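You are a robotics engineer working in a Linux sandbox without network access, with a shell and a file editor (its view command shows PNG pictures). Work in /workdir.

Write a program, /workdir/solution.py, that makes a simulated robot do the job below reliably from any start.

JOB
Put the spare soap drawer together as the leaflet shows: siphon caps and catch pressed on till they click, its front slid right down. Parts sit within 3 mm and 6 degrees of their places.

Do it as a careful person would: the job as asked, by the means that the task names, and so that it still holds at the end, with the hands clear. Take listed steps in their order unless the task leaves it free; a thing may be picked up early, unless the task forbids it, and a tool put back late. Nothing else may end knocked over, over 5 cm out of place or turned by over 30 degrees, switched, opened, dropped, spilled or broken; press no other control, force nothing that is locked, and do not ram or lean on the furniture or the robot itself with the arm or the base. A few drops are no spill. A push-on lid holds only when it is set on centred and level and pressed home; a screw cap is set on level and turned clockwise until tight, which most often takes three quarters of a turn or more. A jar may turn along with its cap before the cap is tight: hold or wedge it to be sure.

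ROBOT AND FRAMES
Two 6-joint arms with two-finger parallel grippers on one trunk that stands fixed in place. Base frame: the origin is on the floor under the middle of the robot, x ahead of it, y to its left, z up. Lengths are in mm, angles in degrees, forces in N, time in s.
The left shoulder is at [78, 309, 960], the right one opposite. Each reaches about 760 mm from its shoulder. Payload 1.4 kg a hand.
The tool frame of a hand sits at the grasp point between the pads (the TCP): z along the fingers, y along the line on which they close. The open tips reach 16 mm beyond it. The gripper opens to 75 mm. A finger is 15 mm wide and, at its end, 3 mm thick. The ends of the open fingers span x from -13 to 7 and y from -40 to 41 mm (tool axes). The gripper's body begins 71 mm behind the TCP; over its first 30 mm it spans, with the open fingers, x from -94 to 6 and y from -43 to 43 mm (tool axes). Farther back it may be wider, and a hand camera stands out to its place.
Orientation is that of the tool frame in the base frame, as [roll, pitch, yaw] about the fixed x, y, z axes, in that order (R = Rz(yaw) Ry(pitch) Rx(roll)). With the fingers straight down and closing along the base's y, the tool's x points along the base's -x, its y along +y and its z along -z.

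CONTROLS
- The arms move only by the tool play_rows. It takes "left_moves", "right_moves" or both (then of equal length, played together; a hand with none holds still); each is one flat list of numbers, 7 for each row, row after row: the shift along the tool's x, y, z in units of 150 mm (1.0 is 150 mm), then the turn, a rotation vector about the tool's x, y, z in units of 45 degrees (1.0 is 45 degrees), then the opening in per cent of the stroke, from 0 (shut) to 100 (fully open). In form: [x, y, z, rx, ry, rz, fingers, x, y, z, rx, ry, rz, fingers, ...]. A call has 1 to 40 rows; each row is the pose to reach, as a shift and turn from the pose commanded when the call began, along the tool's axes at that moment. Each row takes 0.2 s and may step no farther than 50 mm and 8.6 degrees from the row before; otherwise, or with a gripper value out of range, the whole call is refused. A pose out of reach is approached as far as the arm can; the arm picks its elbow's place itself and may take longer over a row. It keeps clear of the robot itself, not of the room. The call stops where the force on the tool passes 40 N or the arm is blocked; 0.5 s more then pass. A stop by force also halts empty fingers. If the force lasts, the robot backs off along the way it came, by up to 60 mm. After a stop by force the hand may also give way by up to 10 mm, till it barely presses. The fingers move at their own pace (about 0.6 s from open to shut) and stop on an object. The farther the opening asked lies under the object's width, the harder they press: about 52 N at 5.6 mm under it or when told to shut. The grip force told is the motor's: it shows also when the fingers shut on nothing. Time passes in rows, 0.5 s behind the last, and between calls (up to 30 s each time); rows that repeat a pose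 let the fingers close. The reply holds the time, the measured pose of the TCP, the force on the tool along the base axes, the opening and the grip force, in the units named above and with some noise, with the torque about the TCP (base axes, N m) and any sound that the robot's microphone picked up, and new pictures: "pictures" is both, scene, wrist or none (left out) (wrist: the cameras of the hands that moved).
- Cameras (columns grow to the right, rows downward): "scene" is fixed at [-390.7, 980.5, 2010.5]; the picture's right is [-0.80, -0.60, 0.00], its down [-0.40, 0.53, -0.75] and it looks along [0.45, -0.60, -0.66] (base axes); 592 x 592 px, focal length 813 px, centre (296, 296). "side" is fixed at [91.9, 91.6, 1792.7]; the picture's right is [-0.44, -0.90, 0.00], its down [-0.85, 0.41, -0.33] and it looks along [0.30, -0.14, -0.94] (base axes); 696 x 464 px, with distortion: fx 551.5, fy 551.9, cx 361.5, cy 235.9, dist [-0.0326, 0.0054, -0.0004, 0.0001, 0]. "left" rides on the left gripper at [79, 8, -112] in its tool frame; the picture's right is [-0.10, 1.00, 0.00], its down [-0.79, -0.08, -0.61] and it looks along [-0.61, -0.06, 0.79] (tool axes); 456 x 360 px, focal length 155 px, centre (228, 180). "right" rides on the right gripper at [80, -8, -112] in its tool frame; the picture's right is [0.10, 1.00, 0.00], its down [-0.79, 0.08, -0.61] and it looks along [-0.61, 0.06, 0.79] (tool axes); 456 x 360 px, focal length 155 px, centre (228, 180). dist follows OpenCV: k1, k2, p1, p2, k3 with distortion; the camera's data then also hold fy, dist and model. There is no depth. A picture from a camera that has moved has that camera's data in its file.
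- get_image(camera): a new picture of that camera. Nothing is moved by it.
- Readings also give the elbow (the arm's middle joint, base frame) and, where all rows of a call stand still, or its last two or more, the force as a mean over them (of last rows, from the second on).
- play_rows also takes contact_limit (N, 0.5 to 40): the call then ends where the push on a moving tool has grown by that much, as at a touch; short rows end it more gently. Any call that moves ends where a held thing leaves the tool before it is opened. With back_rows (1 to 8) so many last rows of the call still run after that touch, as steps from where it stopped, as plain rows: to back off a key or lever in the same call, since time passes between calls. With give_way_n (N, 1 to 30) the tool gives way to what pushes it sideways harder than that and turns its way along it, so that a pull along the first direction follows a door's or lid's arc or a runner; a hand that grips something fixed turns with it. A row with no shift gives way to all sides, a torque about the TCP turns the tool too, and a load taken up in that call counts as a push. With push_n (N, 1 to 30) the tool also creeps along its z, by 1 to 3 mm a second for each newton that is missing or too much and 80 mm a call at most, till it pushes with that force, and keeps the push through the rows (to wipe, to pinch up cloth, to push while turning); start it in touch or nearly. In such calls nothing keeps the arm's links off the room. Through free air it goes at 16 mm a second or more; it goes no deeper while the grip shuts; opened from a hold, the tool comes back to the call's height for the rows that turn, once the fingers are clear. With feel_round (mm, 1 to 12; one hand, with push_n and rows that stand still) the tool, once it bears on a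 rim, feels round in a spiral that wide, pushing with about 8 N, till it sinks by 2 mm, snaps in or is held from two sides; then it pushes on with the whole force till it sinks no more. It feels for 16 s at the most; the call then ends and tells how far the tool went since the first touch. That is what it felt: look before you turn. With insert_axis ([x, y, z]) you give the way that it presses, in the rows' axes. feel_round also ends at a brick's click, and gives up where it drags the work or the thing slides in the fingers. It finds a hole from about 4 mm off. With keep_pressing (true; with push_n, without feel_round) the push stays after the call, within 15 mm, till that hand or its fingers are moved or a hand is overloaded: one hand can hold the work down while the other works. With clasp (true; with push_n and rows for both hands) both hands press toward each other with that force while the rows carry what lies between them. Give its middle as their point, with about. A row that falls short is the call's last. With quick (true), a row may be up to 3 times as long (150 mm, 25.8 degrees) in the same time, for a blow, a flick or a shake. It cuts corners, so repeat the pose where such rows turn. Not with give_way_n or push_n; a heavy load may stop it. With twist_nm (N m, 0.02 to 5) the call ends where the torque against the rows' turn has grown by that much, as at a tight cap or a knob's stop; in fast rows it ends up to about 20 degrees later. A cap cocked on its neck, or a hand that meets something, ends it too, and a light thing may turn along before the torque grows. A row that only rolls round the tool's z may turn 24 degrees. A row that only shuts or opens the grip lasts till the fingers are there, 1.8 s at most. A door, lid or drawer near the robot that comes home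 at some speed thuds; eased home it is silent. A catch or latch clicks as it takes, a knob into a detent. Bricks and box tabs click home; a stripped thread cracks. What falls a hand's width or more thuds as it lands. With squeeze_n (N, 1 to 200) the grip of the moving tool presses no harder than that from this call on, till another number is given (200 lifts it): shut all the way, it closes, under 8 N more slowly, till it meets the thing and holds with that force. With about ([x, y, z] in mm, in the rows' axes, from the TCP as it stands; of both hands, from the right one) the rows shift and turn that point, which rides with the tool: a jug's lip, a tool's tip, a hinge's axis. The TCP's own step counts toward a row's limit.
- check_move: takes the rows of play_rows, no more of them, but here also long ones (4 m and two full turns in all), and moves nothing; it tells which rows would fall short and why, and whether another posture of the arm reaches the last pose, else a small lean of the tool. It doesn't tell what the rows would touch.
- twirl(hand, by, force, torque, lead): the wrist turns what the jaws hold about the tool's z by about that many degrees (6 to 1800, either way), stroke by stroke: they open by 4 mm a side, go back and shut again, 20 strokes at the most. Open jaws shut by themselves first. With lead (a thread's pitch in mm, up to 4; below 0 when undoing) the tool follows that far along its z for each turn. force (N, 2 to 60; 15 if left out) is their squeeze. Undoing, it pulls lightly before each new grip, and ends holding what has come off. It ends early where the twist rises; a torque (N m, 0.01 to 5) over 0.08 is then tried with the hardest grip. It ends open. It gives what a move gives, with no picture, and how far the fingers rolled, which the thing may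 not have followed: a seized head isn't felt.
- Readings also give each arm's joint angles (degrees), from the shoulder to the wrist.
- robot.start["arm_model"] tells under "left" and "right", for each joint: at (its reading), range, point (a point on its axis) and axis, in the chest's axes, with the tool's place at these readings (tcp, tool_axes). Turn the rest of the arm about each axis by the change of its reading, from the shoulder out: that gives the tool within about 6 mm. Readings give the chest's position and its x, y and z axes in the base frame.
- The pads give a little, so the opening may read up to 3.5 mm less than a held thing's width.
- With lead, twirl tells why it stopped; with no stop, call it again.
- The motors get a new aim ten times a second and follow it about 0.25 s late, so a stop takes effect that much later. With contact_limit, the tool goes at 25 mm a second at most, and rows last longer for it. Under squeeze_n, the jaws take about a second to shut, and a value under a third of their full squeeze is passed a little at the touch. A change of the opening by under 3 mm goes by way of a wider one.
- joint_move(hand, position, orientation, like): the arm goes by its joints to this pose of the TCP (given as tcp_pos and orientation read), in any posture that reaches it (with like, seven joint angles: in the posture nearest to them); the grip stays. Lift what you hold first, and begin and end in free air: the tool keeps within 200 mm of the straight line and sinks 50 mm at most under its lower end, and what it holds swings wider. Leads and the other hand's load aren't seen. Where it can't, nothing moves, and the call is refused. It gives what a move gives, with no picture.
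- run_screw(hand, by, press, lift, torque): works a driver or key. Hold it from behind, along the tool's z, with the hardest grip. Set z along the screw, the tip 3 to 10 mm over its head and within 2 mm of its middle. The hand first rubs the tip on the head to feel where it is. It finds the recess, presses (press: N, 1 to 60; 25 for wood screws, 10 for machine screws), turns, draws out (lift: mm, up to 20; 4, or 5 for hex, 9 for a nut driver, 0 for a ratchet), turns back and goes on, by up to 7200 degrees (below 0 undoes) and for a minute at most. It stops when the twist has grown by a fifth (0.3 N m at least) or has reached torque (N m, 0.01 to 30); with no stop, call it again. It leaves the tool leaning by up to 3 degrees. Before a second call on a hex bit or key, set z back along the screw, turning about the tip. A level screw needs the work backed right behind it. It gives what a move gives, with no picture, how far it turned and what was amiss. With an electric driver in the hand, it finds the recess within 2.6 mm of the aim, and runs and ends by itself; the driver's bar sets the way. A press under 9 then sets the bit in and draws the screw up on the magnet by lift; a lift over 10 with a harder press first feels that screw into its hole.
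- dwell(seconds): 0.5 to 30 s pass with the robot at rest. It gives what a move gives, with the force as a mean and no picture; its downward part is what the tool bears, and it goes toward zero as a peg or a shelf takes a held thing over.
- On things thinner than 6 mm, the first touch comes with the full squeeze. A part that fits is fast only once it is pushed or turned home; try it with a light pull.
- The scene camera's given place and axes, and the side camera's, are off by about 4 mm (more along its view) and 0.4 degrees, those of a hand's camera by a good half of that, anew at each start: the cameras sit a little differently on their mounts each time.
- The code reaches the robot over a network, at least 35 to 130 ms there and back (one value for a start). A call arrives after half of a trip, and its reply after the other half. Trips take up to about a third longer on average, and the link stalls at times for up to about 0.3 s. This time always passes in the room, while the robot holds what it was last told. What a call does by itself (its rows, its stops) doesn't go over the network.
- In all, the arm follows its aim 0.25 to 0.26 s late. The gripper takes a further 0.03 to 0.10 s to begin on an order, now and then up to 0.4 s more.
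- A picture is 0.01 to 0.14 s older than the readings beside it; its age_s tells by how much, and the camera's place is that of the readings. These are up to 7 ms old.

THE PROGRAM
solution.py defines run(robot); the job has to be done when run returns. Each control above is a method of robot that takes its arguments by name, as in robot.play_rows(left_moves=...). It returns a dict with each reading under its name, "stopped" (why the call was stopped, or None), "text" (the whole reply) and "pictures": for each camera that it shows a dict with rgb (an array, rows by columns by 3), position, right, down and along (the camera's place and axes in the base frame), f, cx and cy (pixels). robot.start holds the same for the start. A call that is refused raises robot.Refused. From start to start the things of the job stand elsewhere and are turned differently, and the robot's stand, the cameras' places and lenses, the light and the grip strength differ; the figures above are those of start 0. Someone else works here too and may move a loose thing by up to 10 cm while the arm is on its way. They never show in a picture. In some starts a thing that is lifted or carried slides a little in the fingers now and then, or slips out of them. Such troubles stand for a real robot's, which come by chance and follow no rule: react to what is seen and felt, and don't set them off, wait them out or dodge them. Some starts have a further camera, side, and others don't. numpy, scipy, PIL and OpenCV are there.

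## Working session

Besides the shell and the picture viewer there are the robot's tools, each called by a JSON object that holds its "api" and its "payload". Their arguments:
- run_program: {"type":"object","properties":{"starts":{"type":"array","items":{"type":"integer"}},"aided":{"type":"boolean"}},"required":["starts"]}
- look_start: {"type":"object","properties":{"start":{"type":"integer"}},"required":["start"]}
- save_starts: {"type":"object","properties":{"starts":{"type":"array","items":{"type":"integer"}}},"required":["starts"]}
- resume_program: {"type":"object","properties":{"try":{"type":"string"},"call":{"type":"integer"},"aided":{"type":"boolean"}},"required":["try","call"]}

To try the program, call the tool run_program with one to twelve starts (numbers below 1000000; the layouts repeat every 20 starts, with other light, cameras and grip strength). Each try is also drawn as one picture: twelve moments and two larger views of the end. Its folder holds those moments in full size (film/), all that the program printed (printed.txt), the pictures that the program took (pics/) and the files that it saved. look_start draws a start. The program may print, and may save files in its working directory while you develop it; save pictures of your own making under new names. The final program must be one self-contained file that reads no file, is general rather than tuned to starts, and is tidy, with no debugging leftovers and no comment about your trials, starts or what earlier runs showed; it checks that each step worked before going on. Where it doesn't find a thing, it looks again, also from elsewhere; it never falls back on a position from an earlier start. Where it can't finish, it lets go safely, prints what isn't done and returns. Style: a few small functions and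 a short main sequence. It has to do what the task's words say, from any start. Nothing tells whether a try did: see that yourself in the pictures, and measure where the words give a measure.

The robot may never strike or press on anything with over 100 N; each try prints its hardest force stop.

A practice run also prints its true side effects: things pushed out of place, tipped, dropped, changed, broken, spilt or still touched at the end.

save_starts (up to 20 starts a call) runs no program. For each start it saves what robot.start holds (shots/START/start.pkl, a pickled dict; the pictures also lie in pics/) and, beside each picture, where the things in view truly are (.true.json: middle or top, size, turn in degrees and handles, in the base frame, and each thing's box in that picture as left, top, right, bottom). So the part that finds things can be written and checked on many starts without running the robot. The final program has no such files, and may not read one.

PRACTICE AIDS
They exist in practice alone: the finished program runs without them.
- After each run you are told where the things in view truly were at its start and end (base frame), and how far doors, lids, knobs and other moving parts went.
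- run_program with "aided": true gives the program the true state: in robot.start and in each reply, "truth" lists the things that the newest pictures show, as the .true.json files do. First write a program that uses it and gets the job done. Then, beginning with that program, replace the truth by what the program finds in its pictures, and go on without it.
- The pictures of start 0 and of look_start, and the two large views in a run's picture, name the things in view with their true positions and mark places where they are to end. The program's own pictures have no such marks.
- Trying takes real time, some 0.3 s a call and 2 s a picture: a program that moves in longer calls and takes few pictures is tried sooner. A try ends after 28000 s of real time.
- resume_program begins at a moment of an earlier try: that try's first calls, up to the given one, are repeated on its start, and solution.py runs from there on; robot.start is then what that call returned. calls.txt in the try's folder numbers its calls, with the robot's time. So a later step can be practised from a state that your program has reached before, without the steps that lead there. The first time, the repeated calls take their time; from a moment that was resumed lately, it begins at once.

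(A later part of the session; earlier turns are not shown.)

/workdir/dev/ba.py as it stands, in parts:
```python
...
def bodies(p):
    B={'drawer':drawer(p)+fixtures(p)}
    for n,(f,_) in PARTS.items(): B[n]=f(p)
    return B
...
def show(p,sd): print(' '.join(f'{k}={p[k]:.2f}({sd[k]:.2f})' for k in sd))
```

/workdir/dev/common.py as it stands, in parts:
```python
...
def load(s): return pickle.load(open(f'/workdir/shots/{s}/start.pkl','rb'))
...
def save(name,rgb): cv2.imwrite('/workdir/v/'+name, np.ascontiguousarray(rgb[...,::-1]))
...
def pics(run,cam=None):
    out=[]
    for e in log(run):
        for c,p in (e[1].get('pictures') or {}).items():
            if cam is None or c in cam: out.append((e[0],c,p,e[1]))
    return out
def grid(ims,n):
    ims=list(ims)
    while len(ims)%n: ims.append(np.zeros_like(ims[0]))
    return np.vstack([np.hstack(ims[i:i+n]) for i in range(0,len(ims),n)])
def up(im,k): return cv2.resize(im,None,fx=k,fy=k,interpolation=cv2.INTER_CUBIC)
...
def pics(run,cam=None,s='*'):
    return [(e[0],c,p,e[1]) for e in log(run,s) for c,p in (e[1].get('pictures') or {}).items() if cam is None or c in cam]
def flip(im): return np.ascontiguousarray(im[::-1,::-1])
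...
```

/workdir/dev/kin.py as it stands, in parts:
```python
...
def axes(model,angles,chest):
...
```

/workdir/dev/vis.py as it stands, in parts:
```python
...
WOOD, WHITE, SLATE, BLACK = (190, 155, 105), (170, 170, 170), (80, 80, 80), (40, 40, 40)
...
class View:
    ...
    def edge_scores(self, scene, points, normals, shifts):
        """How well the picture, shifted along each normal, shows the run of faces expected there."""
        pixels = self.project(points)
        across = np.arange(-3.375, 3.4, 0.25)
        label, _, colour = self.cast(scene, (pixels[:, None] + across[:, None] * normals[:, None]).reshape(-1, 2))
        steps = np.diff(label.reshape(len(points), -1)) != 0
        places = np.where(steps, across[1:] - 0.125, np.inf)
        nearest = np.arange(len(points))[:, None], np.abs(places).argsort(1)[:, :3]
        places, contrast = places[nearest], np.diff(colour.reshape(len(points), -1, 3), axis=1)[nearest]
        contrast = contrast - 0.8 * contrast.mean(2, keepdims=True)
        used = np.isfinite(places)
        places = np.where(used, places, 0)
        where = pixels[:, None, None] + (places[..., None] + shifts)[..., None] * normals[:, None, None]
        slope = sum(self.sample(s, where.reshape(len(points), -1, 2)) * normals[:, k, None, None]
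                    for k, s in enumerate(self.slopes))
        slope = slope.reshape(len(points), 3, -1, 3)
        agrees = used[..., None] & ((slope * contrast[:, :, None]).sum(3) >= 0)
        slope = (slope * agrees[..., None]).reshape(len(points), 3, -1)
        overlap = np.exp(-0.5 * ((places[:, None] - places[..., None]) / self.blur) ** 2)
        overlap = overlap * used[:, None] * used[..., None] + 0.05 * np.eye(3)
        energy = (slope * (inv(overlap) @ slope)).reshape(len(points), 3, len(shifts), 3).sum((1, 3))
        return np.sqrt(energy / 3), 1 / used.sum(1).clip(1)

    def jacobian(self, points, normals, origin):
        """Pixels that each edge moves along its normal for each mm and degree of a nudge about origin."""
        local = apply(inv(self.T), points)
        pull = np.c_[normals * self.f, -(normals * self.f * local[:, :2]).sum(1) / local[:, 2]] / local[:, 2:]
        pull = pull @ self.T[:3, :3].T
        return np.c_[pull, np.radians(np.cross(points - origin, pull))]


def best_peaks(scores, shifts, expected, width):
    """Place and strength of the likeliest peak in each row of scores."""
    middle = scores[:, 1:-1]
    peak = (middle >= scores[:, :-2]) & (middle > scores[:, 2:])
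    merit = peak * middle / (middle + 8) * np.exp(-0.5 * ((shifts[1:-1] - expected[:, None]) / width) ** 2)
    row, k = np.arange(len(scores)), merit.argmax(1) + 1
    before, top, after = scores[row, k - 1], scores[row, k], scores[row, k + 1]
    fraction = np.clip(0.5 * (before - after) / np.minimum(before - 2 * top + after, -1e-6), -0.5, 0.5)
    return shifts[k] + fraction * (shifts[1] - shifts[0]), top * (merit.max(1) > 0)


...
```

View /workdir/v/a.png

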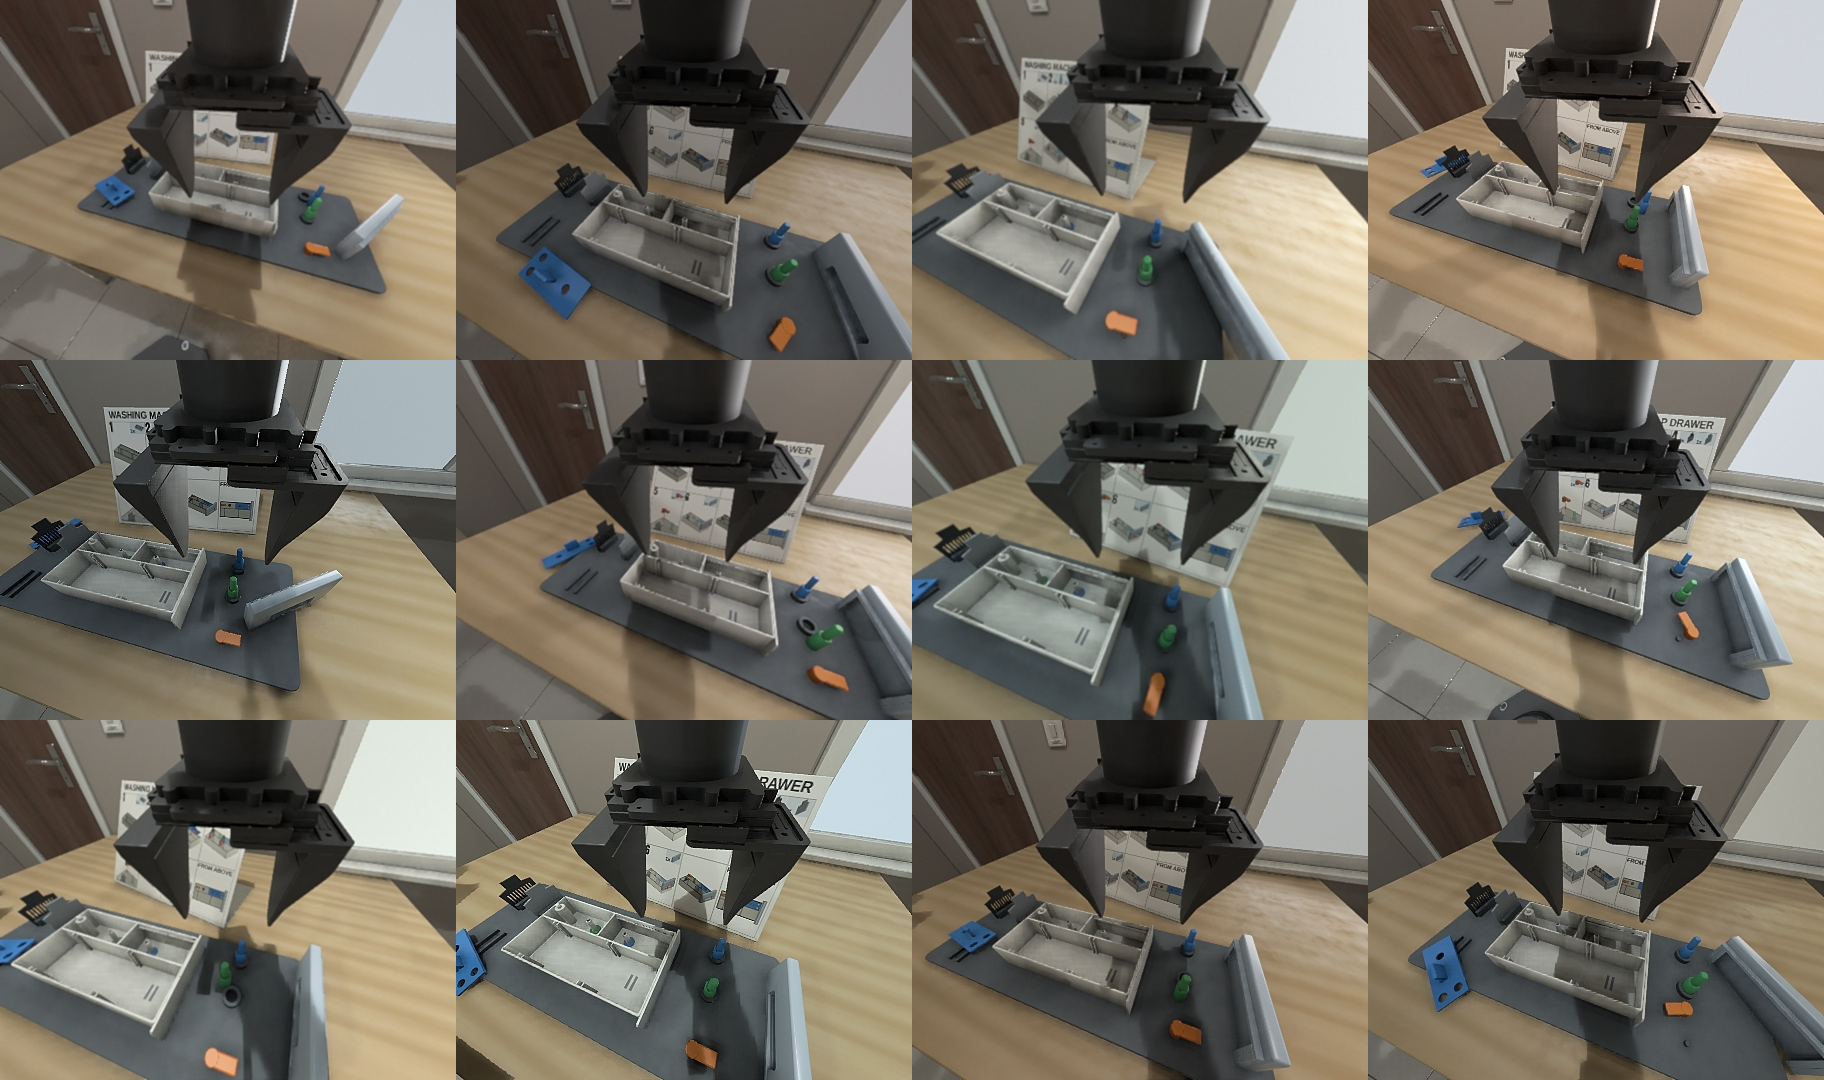

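View /workdir/v/b.png

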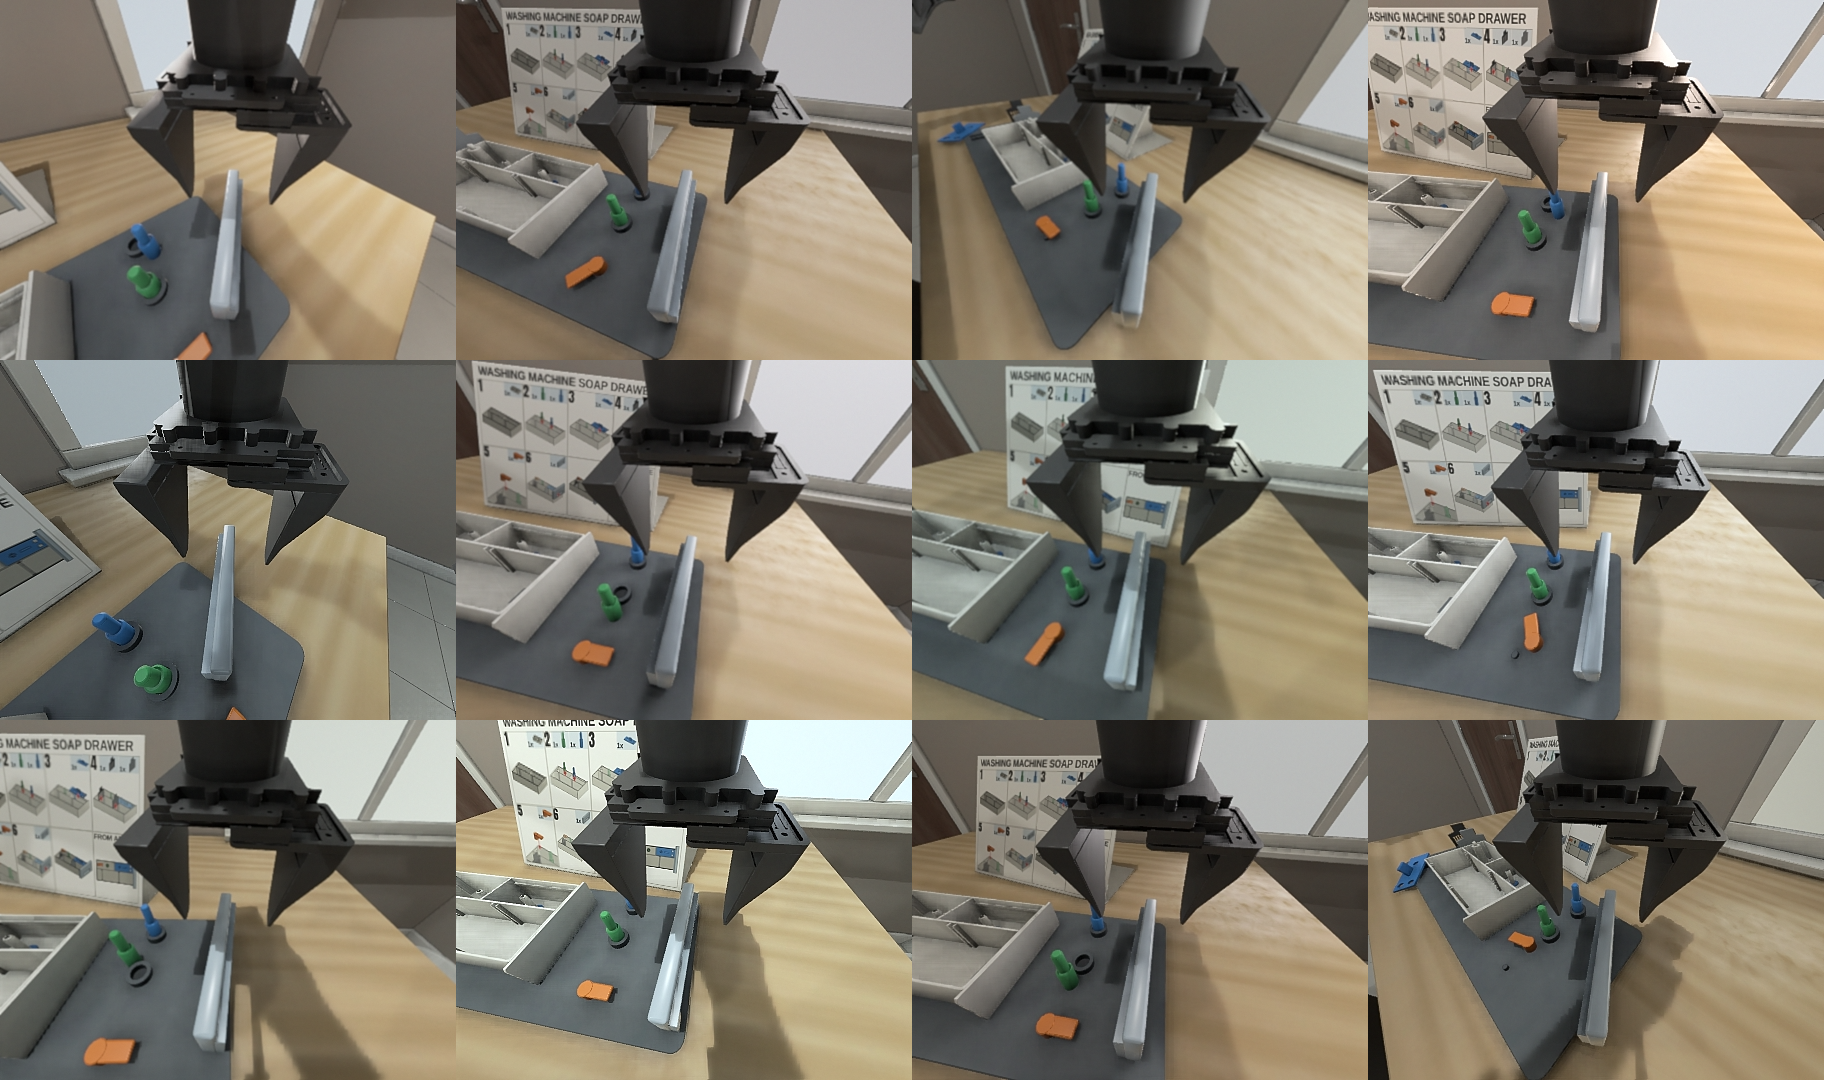

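```bash
mkdir -p /workdir/src; cd /workdir/src; cat > a_geometry.py <<'E'
"""Puts the spare soap drawer together.

The hand cameras match solid models of the work to their pictures. That tells where the parts are,
how a part sits in the fingers, and how far each arm truly is from where its motors read it.
Lengths are in mm, angles in degrees, poses are 4 x 4 matrices in the base frame.
"""
import itertools

import cv2
import numpy as np
from scipy.linalg import block_diag
from scipy.ndimage import gaussian_filter1d
from scipy.spatial import ConvexHull
from scipy.spatial.transform import Rotation

inv, norm = np.linalg.inv, np.linalg.norm
rng = np.random.default_rng(0)


# ---------------------------------------------------------------- geometry

def pose(position=(0, 0, 0), turn=(0, 0, 0)):
    """Pose from a position and a rotation vector."""
    T = np.eye(4)
    T[:3, :3], T[:3, 3] = cv2.Rodrigues(np.radians(np.array(turn, float)))[0], position
    return T


def turn_of(T):
    return Rotation.from_matrix(T[:3, :3]).as_rotvec(degrees=True)


def apply(T, points):
    return np.asarray(points, float) @ T[:3, :3].T + T[:3, 3]


def raised(T, height):
    return pose((0, 0, height)) @ T


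def nudged(T, step):
    """T shifted by step[:3] and turned about its own origin by step[3:], in outer axes."""
    return pose(T[:3, 3] + step[:3], step[3:]) @ pose(-T[:3, 3]) @ T


def change(T0, T1):
    """The step that nudges T0 into T1."""
    return np.r_[T1[:3, 3] - T0[:3, 3], turn_of(T1 @ inv(T0))]


def doubt(*spreads, axes=np.eye(4)):
    """Covariance of a nudge, from its six standard deviations along the axes of a pose."""
    scaled = block_diag(axes[:3, :3], axes[:3, :3]) * spreads
    return scaled @ scaled.T


class Solid:
    """Convex piece of a model. The sides of a rounded one count as one face."""

    def __init__(self, corners, colour, rounded=False, lit=0):
        self.corners = np.array(corners, float)
        hull = ConvexHull(self.corners)
        self.planes, face = np.unique(hull.equations.round(4) + 0.0, axis=0, return_inverse=True)
        self.faces = np.array([hash((rounded and abs(p[2]) < 0.9) or tuple(p)) ^ hash(colour) for p in self.planes])
        self.faces[rounded & (abs(self.planes[:, 2]) < 0.9)] ^= hash(tuple(self.corners.flat))
        self.colours = np.array(colour) + lit * (self.planes[:, 2:3] > 0.9)
        self.edges = np.array([[*np.delete(hull.simplices[i], k), face[i], face[j]]
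                               for i, others in enumerate(hull.neighbors)
                               for k, j in enumerate(others) if face[i] < face[j]])


def box(xs, ys, zs, colour, lit=0):
    return Solid(list(itertools.product(xs, ys, zs)), colour, lit=lit)


def rod(x, y, radius, zs, colour):
    angles = np.arange(16) * np.pi / 8
    return Solid([(x + radius * np.cos(a), y + radius * np.sin(a), z) for a in angles for z in zs], colour, True)


def slab(half_x, half_y, radius, zs, colour):
    """Flat piece with round corners."""
    return Solid([(i * (half_x - radius * (1 - np.cos(a))), j * (half_y - radius * (1 - np.sin(a))), z)
                  for i in (-1, 1) for j in (-1, 1) for a in np.linspace(0, np.pi / 2, 5) for z in zs], colour, True)


class Body:
    """Solids that move as one, with their pose T (None while it is unknown)."""

    def __init__(self, solids, T=None):
        self.solids, self.T = solids, T
        self.corners = np.concatenate([solid.corners for solid in solids])

    def clearance(self, points):
        """How far each point is from the body at least; below 0 inside."""
        local = np.c_[apply(inv(self.T), points), np.ones(len(points))]
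        return np.min([(solid.planes @ local.T).max(0) for solid in self.solids], 0)

E
cat > c_vision.py <<'E'

# ---------------------------------------------------------------- seeing

class View:
    """One picture, with its camera's pose T and the bodies that are expected in it."""

    def __init__(self, picture, T, scene):
        self.rgb, self.T, self.scene = picture["rgb"], T, scene
        self.f, self.centre = picture["f"], np.array([picture["cx"], picture["cy"]])
        self.size = np.array(self.rgb.shape[1::-1])
        self.smooth = cv2.GaussianBlur(self.rgb.astype(np.float32), (0, 0), 0.6)
        self.slopes = [cv2.Scharr(self.smooth, -1, *d, scale=1 / 32) for d in ((1, 0), (0, 1))]
        sharp, soft = (np.hypot(*[cv2.GaussianBlur(s[..., 1], (0, 0), k) for s in self.slopes]) for k in (0.1, 1))
        crest = (soft > 8) & (soft >= cv2.dilate(soft, np.ones((3, 3))))
        self.blur = np.clip(np.percentile(sharp[crest] / soft[crest], 30) ** 2 - 1, 0.3, 1.6) ** -0.5

    def project(self, points):
        local = apply(inv(self.T), points)
        return local[..., :2] / np.maximum(local[..., 2:], 1) * self.f + self.centre

    def rays(self, pixels):
        return np.c_[(pixels - self.centre) / self.f, np.ones(len(pixels))]

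    def cast(self, pixels, scene):
        """Face label, inverse depth and colour of what each pixel should show."""
        rays, (u, v) = self.rays(pixels).T, pixels.T.copy()
        label, near, colour = np.zeros(len(u), int), np.zeros(len(u)), np.tile(WOOD, (len(u), 1))
        for index, body in enumerate(scene):
            eye = inv(body.T) @ self.T
            starts = np.cumsum([0] + [len(solid.corners) for solid in body.solids[:-1]])
            outline = self.project(apply(body.T, body.corners))
            bounds = zip(np.minimum.reduceat(outline, starts), np.maximum.reduceat(outline, starts))
            for solid, ((u0, v0), (u1, v1)) in zip(body.solids, bounds):
                inside = np.flatnonzero((u > u0) & (u < u1) & (v > v0) & (v < v1))
                planes = solid.planes @ eye
                front = planes[:, 3] > 0
                if len(inside) and front.any():
                    depth = -(planes[:, :3] / (planes[:, 3:] + 1e-9)) @ rays[:, inside]
                    entry = depth[front].min(0)
                    hit = entry > np.maximum(depth[~front].max(0), near[inside])
                    face, inside = np.flatnonzero(front)[depth[front][:, hit].argmin(0)], inside[hit]
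                    label[inside], near[inside] = solid.faces[face] ^ index, entry[hit]
                    colour[inside] = solid.colours[face]
        return label, near, colour

    def edge_points(self, body, spacing, source=None):
        """Points on the visible edges of a body, with their normals in the picture."""
        ends, eye = [], inv(body.T) @ self.T[:, 3]
        for k, solid in enumerate(body.solids):
            a, b, left, right = solid.edges.T
            front = solid.planes @ eye > 0
            shown = (front[left] != front[right]) | (front[left] & (solid.faces[left] != solid.faces[right]))
            ends.append(np.stack([solid.corners[a[shown]], solid.corners[b[shown]]], 1))
            if source is not None: source.append(np.c_[np.full(shown.sum(), k), a[shown], b[shown]])  #DEV
        ends = apply(body.T, np.concatenate(ends))
        lengths = norm(np.diff(self.project(ends), axis=1)[:, 0], axis=1)
        counts = np.clip(lengths / spacing + np.arange(len(ends)) * 0.618 % 1, 0, 150).astype(int)
        edge = np.repeat(np.arange(len(ends)), counts)
        along = (np.concatenate([np.arange(n) for n in counts]) + 0.5) / counts[edge]
        spans = ends[edge, 1] - ends[edge, 0]
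        points = ends[edge, 0] + along[:, None] * spans
        pixels, depth = self.project(points), apply(inv(self.T), points)[:, 2]
        normals = (self.project(points + 1e-3 * spans) - pixels)[:, ::-1] * [1, -1]
        normals /= norm(normals, axis=1, keepdims=True) + 1e-12
        keep = np.flatnonzero((depth > 20) & ((pixels > 5) & (pixels < self.size - 5)).all(1))
        sides = np.concatenate([pixels[keep] + s * normals[keep] for s in (-0.05, 0.05)])
        label, near = (x.reshape(2, -1) for x in self.cast(sides, self.scene)[:2])
        keep = keep[(label[0] != label[1]) & (near.max(0) * (depth[keep] - 1) < 1)]
        if source is not None: source[:] = [np.concatenate(source)[edge[keep]], along[keep]]  #DEV
        return points[keep], normals[keep]

    def edge_scores(self, points, normals, shifts):
        """How well the picture, shifted along each normal, shows the run of faces expected there."""
        n, pixels, across = len(points), self.project(points), np.arange(-3.375, 3.4, 0.25)
        label, _, colour = self.cast((pixels[:, None] + across[:, None] * normals[:, None]).reshape(-1, 2), self.scene)
        places = np.where(np.diff(label.reshape(n, -1)) != 0, across[1:] - 0.125, np.inf)
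        nearest = np.arange(n)[:, None], np.abs(places).argsort(1)[:, :3]
        places, contrast = places[nearest], np.diff(colour.reshape(n, -1, 3), axis=1)[nearest]
        contrast = contrast - 0.8 * contrast.mean(2, keepdims=True)
        used = np.isfinite(places)
        places = np.where(used, places, 0)
        where = pixels[:, None, None] + (places[..., None] + shifts)[..., None] * normals[:, None, None] - 0.5
        where = where.reshape(n, -1, 2).astype(np.float32)
        slope = sum(cv2.remap(s, where, None, cv2.INTER_CUBIC) * normals[:, k, None, None]
                    for k, s in enumerate(self.slopes)).reshape(n, 3, -1, 3)
        agrees = used[..., None] & ((slope * contrast[:, :, None]).sum(3) >= 0)
        slope = (slope * agrees[..., None]).reshape(n, 3, -1)
        overlap = np.exp(-0.5 * ((places[:, None] - places[..., None]) / self.blur) ** 2)
        overlap = overlap * used[:, None] * used[..., None] + 0.05 * np.eye(3)
        energy = (slope * (inv(overlap) @ slope)).reshape(n, 3, len(shifts), 3).sum((1, 3))
        return np.sqrt(energy / 3), 1 / used.sum(1).clip(1)

    def jacobian(self, points, normals, origin):
        """Pixels that each edge moves along its normal for each mm and degree of a nudge about origin."""
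        local = apply(inv(self.T), points)
        pull = np.c_[normals, -(normals * local[:, :2]).sum(1) / local[:, 2]] * self.f / local[:, 2:]
        pull = pull @ self.T[:3, :3].T
        return np.c_[pull, np.radians(np.cross(points - origin, pull))]


def best_peaks(scores, shifts, expected, width):
    """Place and strength of the likeliest peak in each row of scores."""
    middle = scores[:, 1:-1]
    peak = (middle >= scores[:, :-2]) & (middle > scores[:, 2:])
    merit = peak * middle / (middle + 8) * np.exp(-0.5 * ((shifts[1:-1] - expected[:, None]) / width) ** 2)
    row, k = np.arange(len(scores)), merit.argmax(1) + 1
    before, top, after = scores[row, k - 1], scores[row, k], scores[row, k + 1]
    fraction = np.clip(0.5 * (before - after) / np.minimum(before - 2 * top + after, -1e-6), -0.5, 0.5)
    return shifts[k] + fraction * (shifts[1] - shifts[0]), top * (merit.max(1) > 0)


def rough_step(J, scores, share, shifts, mean, covariance):
    """Draws ever narrower clouds of steps and gives the one that puts most edges on edges."""
    merit = (scores ** 2 / (scores ** 2 + 100) * share[:, None]).astype(np.float32)
    root, rows = np.linalg.cholesky(covariance), np.arange(len(J)) * len(shifts)
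    best = rng.normal(size=(60, len(mean)))
    for width in np.geomspace(max(shifts[-1] / 6, 0.8), 0.5, 6):
        table = gaussian_filter1d(merit, 2 * width, axis=1, mode="constant")
        table[:, [0, -1]] = table.mean(1, keepdims=True)
        spread = np.linalg.cholesky(np.cov(best.T) + 1e-6 * np.eye(len(mean)))
        draws = best[rng.integers(len(best), size=1200)] + 0.7 * rng.normal(size=(1200, len(mean))) @ spread.T
        index = np.clip(2 * ((mean + draws @ root.T) @ J.T - shifts[0]) + 0.5, 0, len(shifts) - 1).astype(int)
        total = table.ravel()[rows + index].sum(1) - 0.3 * (draws ** 2).sum(1)
        best = draws[np.argsort(-total)[:60]]
    return mean + root @ best[0]


def fit(view, bodies, doubts, spacing=4):
    """Moves the view or bodies named in doubts till the edges of the bodies lie on the picture's.

    Gives the share of each body's edges that do, and the covariance that is left."""
    starts, covariance = {mover: mover.T for mover in doubts}, block_diag(*doubts.values())
    prior, reach = inv(covariance), None
    for _ in range(5):
        edges = [view.edge_points(body, spacing) for body in bodies]
        points, normals = map(np.concatenate, zip(*edges))
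        owner = np.repeat(np.arange(len(bodies)), [len(p) for p, _ in edges])
        if len(points) < 10:
            return np.zeros(len(bodies)), covariance
        J = np.hstack([view.jacobian(points, normals, mover.T[:3, 3])
                       * (-1 if mover is view else owner[:, None] == bodies.index(mover)) for mover in doubts])
        reach = reach or np.clip(np.ceil(3 * np.percentile(((J @ covariance) * J).sum(1), 80) ** 0.5), 3, 30)
        shifts = np.arange(-reach, reach + 0.1, 0.5)
        scores, share = view.edge_scores(points, normals, shifts)
        back = np.concatenate([change(mover.T, start) for mover, start in starts.items()])
        step = np.zeros(len(back))
        if reach > 3:
            step = rough_step(J, scores, share, shifts, back * (len(back) and covariance is prior), covariance)
        for width in np.geomspace(2, 0.7, 6):
            found, strength = best_peaks(scores, shifts, J @ step, width)
            miss = (found - J @ step) / width
            weight = share * strength ** 2 / (strength ** 2 + 9) / (1 + (miss / 0.6) ** 2) ** 2 / width ** 2
            left = inv((J.T * weight) @ J + prior)
            step = left @ (J.T @ (weight * found) + prior @ back)
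        for mover, part in zip(doubts, step.reshape(-1, 6)):
            mover.T = nudged(mover.T, part)
        moved = np.percentile(abs(J @ step), 90)
        if moved < 0.4 and reach <= 3:
            break
        reach = 3
    matched = (abs(found - J @ step) < 0.7) & (strength > 1.5)
    return np.bincount(owner, matched, len(bodies)) / (np.bincount(owner, None, len(bodies)) + 5), left

E
cd ../dev; python -c "
import pickle,sys
from ba import *
V,p=pickle.load(open('ba1.pkl','rb'))
print({k:round(float(x),2) for k,x in p.items()})"
```

```text
{'w': 64.71, 't': 2.47, 'h': 55.95, 'y0': -119.87, 'y1': 139.65, 'dx': 10.07, 'cy': 9.88, 'fl': 5.25, 'fw': 73.91, 'fy0': -123.12, 'fy1': -120.36, 'fh': 56.24, 'fz': 3.32, 'bz': 2.71, 'bw': 110.0, 'bl': 319.88, 'br': 14.84, 'bt': 7.35, 'px': 36.67, 'pg': 60.05, 'pb': -25.07, 'pr': 4.97, 'ph': 41.19, 'dr': 11.1, 'dh': 7.97, 'dz0': 4.0, 'qx': 36.82, 'qy': 123.82, 'qr': 9.16, 'qh': 55.61, 'sr': 3.56, 'sh': 64.47, 's1': -19.95, 's2': 99.98, 'sg': 2.25, 'st': 3.3, 'sz': 47.62, 'mx': -26.55, 'my': -69.99, 'ml': 11.52, 'mw': 2.4, 'mg': 4.77, 'mz': 4.1, 'dt': 2.69, 'dz': 55.87, 'cz': 55.69, 'sm': 3.93, 'sm2': 5.15, 'sz2': 54.39, 'sx1': -57.04, 'sx2': 3.47, 'pi': 2.46, 'lw': 3.0, 'lz': 50.0, 'lz0': 46.0, 'cr': 9.14, 'ch': 37.71, 'cs': 5.61, 'ct': 69.0, 'rr': 15.2, 'rh': 12.72, 'kr': 9.12, 'kh': 18.0, 'kl': 30.92, 'kw': 7.52, 'kz': 14.33, 'kt': 18.31, 'fpw': 34.24, 'fph': 54.8, 'ftw': 15.95, 'fth': 74.0, 'fpt': 1.49, 'hg': 1.84, 'ht': 8.14, 'hh': 18.0, 'hw': 29.63, 'ol': 62.0, 'ow': 24.5, 'ot': 3.0, 'ofl': 18.0, 'ofw': 3.0, 'ofh': 28.0, 'ofx': 0.0, 'oh1': -32.0, 'oh2': 48.0, 'ohy': 12.0, 'ohr': 7.5, 'ohr2': 7.5, 'gw': 80.92, 'gh': 78.0, 'g0': -11.73, 'g1': 2.55, 'g2': 10.95, 'gi': 67.68, 'go': 81.02, 'gt': 67.56, 'gb': 64.77, 'g3':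 11.5, 'rx': -50.37, 'ry1': 189.55, 'ry2': 207.73, 'rl': 26.25, 'rw': 2.72, 'rz': 4.66}
```

```bash
cd /workdir/dev; cat > t10.py <<'E'
from common import *
L=pics(4,['right'])[1:]
g=lambda im:(255*(im/255)**.75).astype(np.uint8)
def crop(im,x,y,w=150,h=150): 
    im=flip(im);x=min(x,456-w);y=min(y,360-h);return up(g(im[y:y+h,x:x+w]),4)
ims=[crop(L[0][2]['rgb'],220,190),crop(L[2][2]['rgb'],225,150),crop(L[3][2]['rgb'],165,130),crop(L[13][2]['rgb'],306,180),crop(L[12][2]['rgb'],306,210),crop(L[7][2]['rgb'],120,140)]
ims+=[crop(x[2]['rgb'],*c) for s,tag,c in ((13,'R0',(306,180)),(2,'R0',(306,210)),(7,'front',(150,210))) for x in pics(9,None,s) if x[0]==tag]
save('a.png',grid(ims,3))
E
python t10.py
```

```text
(no output)
```

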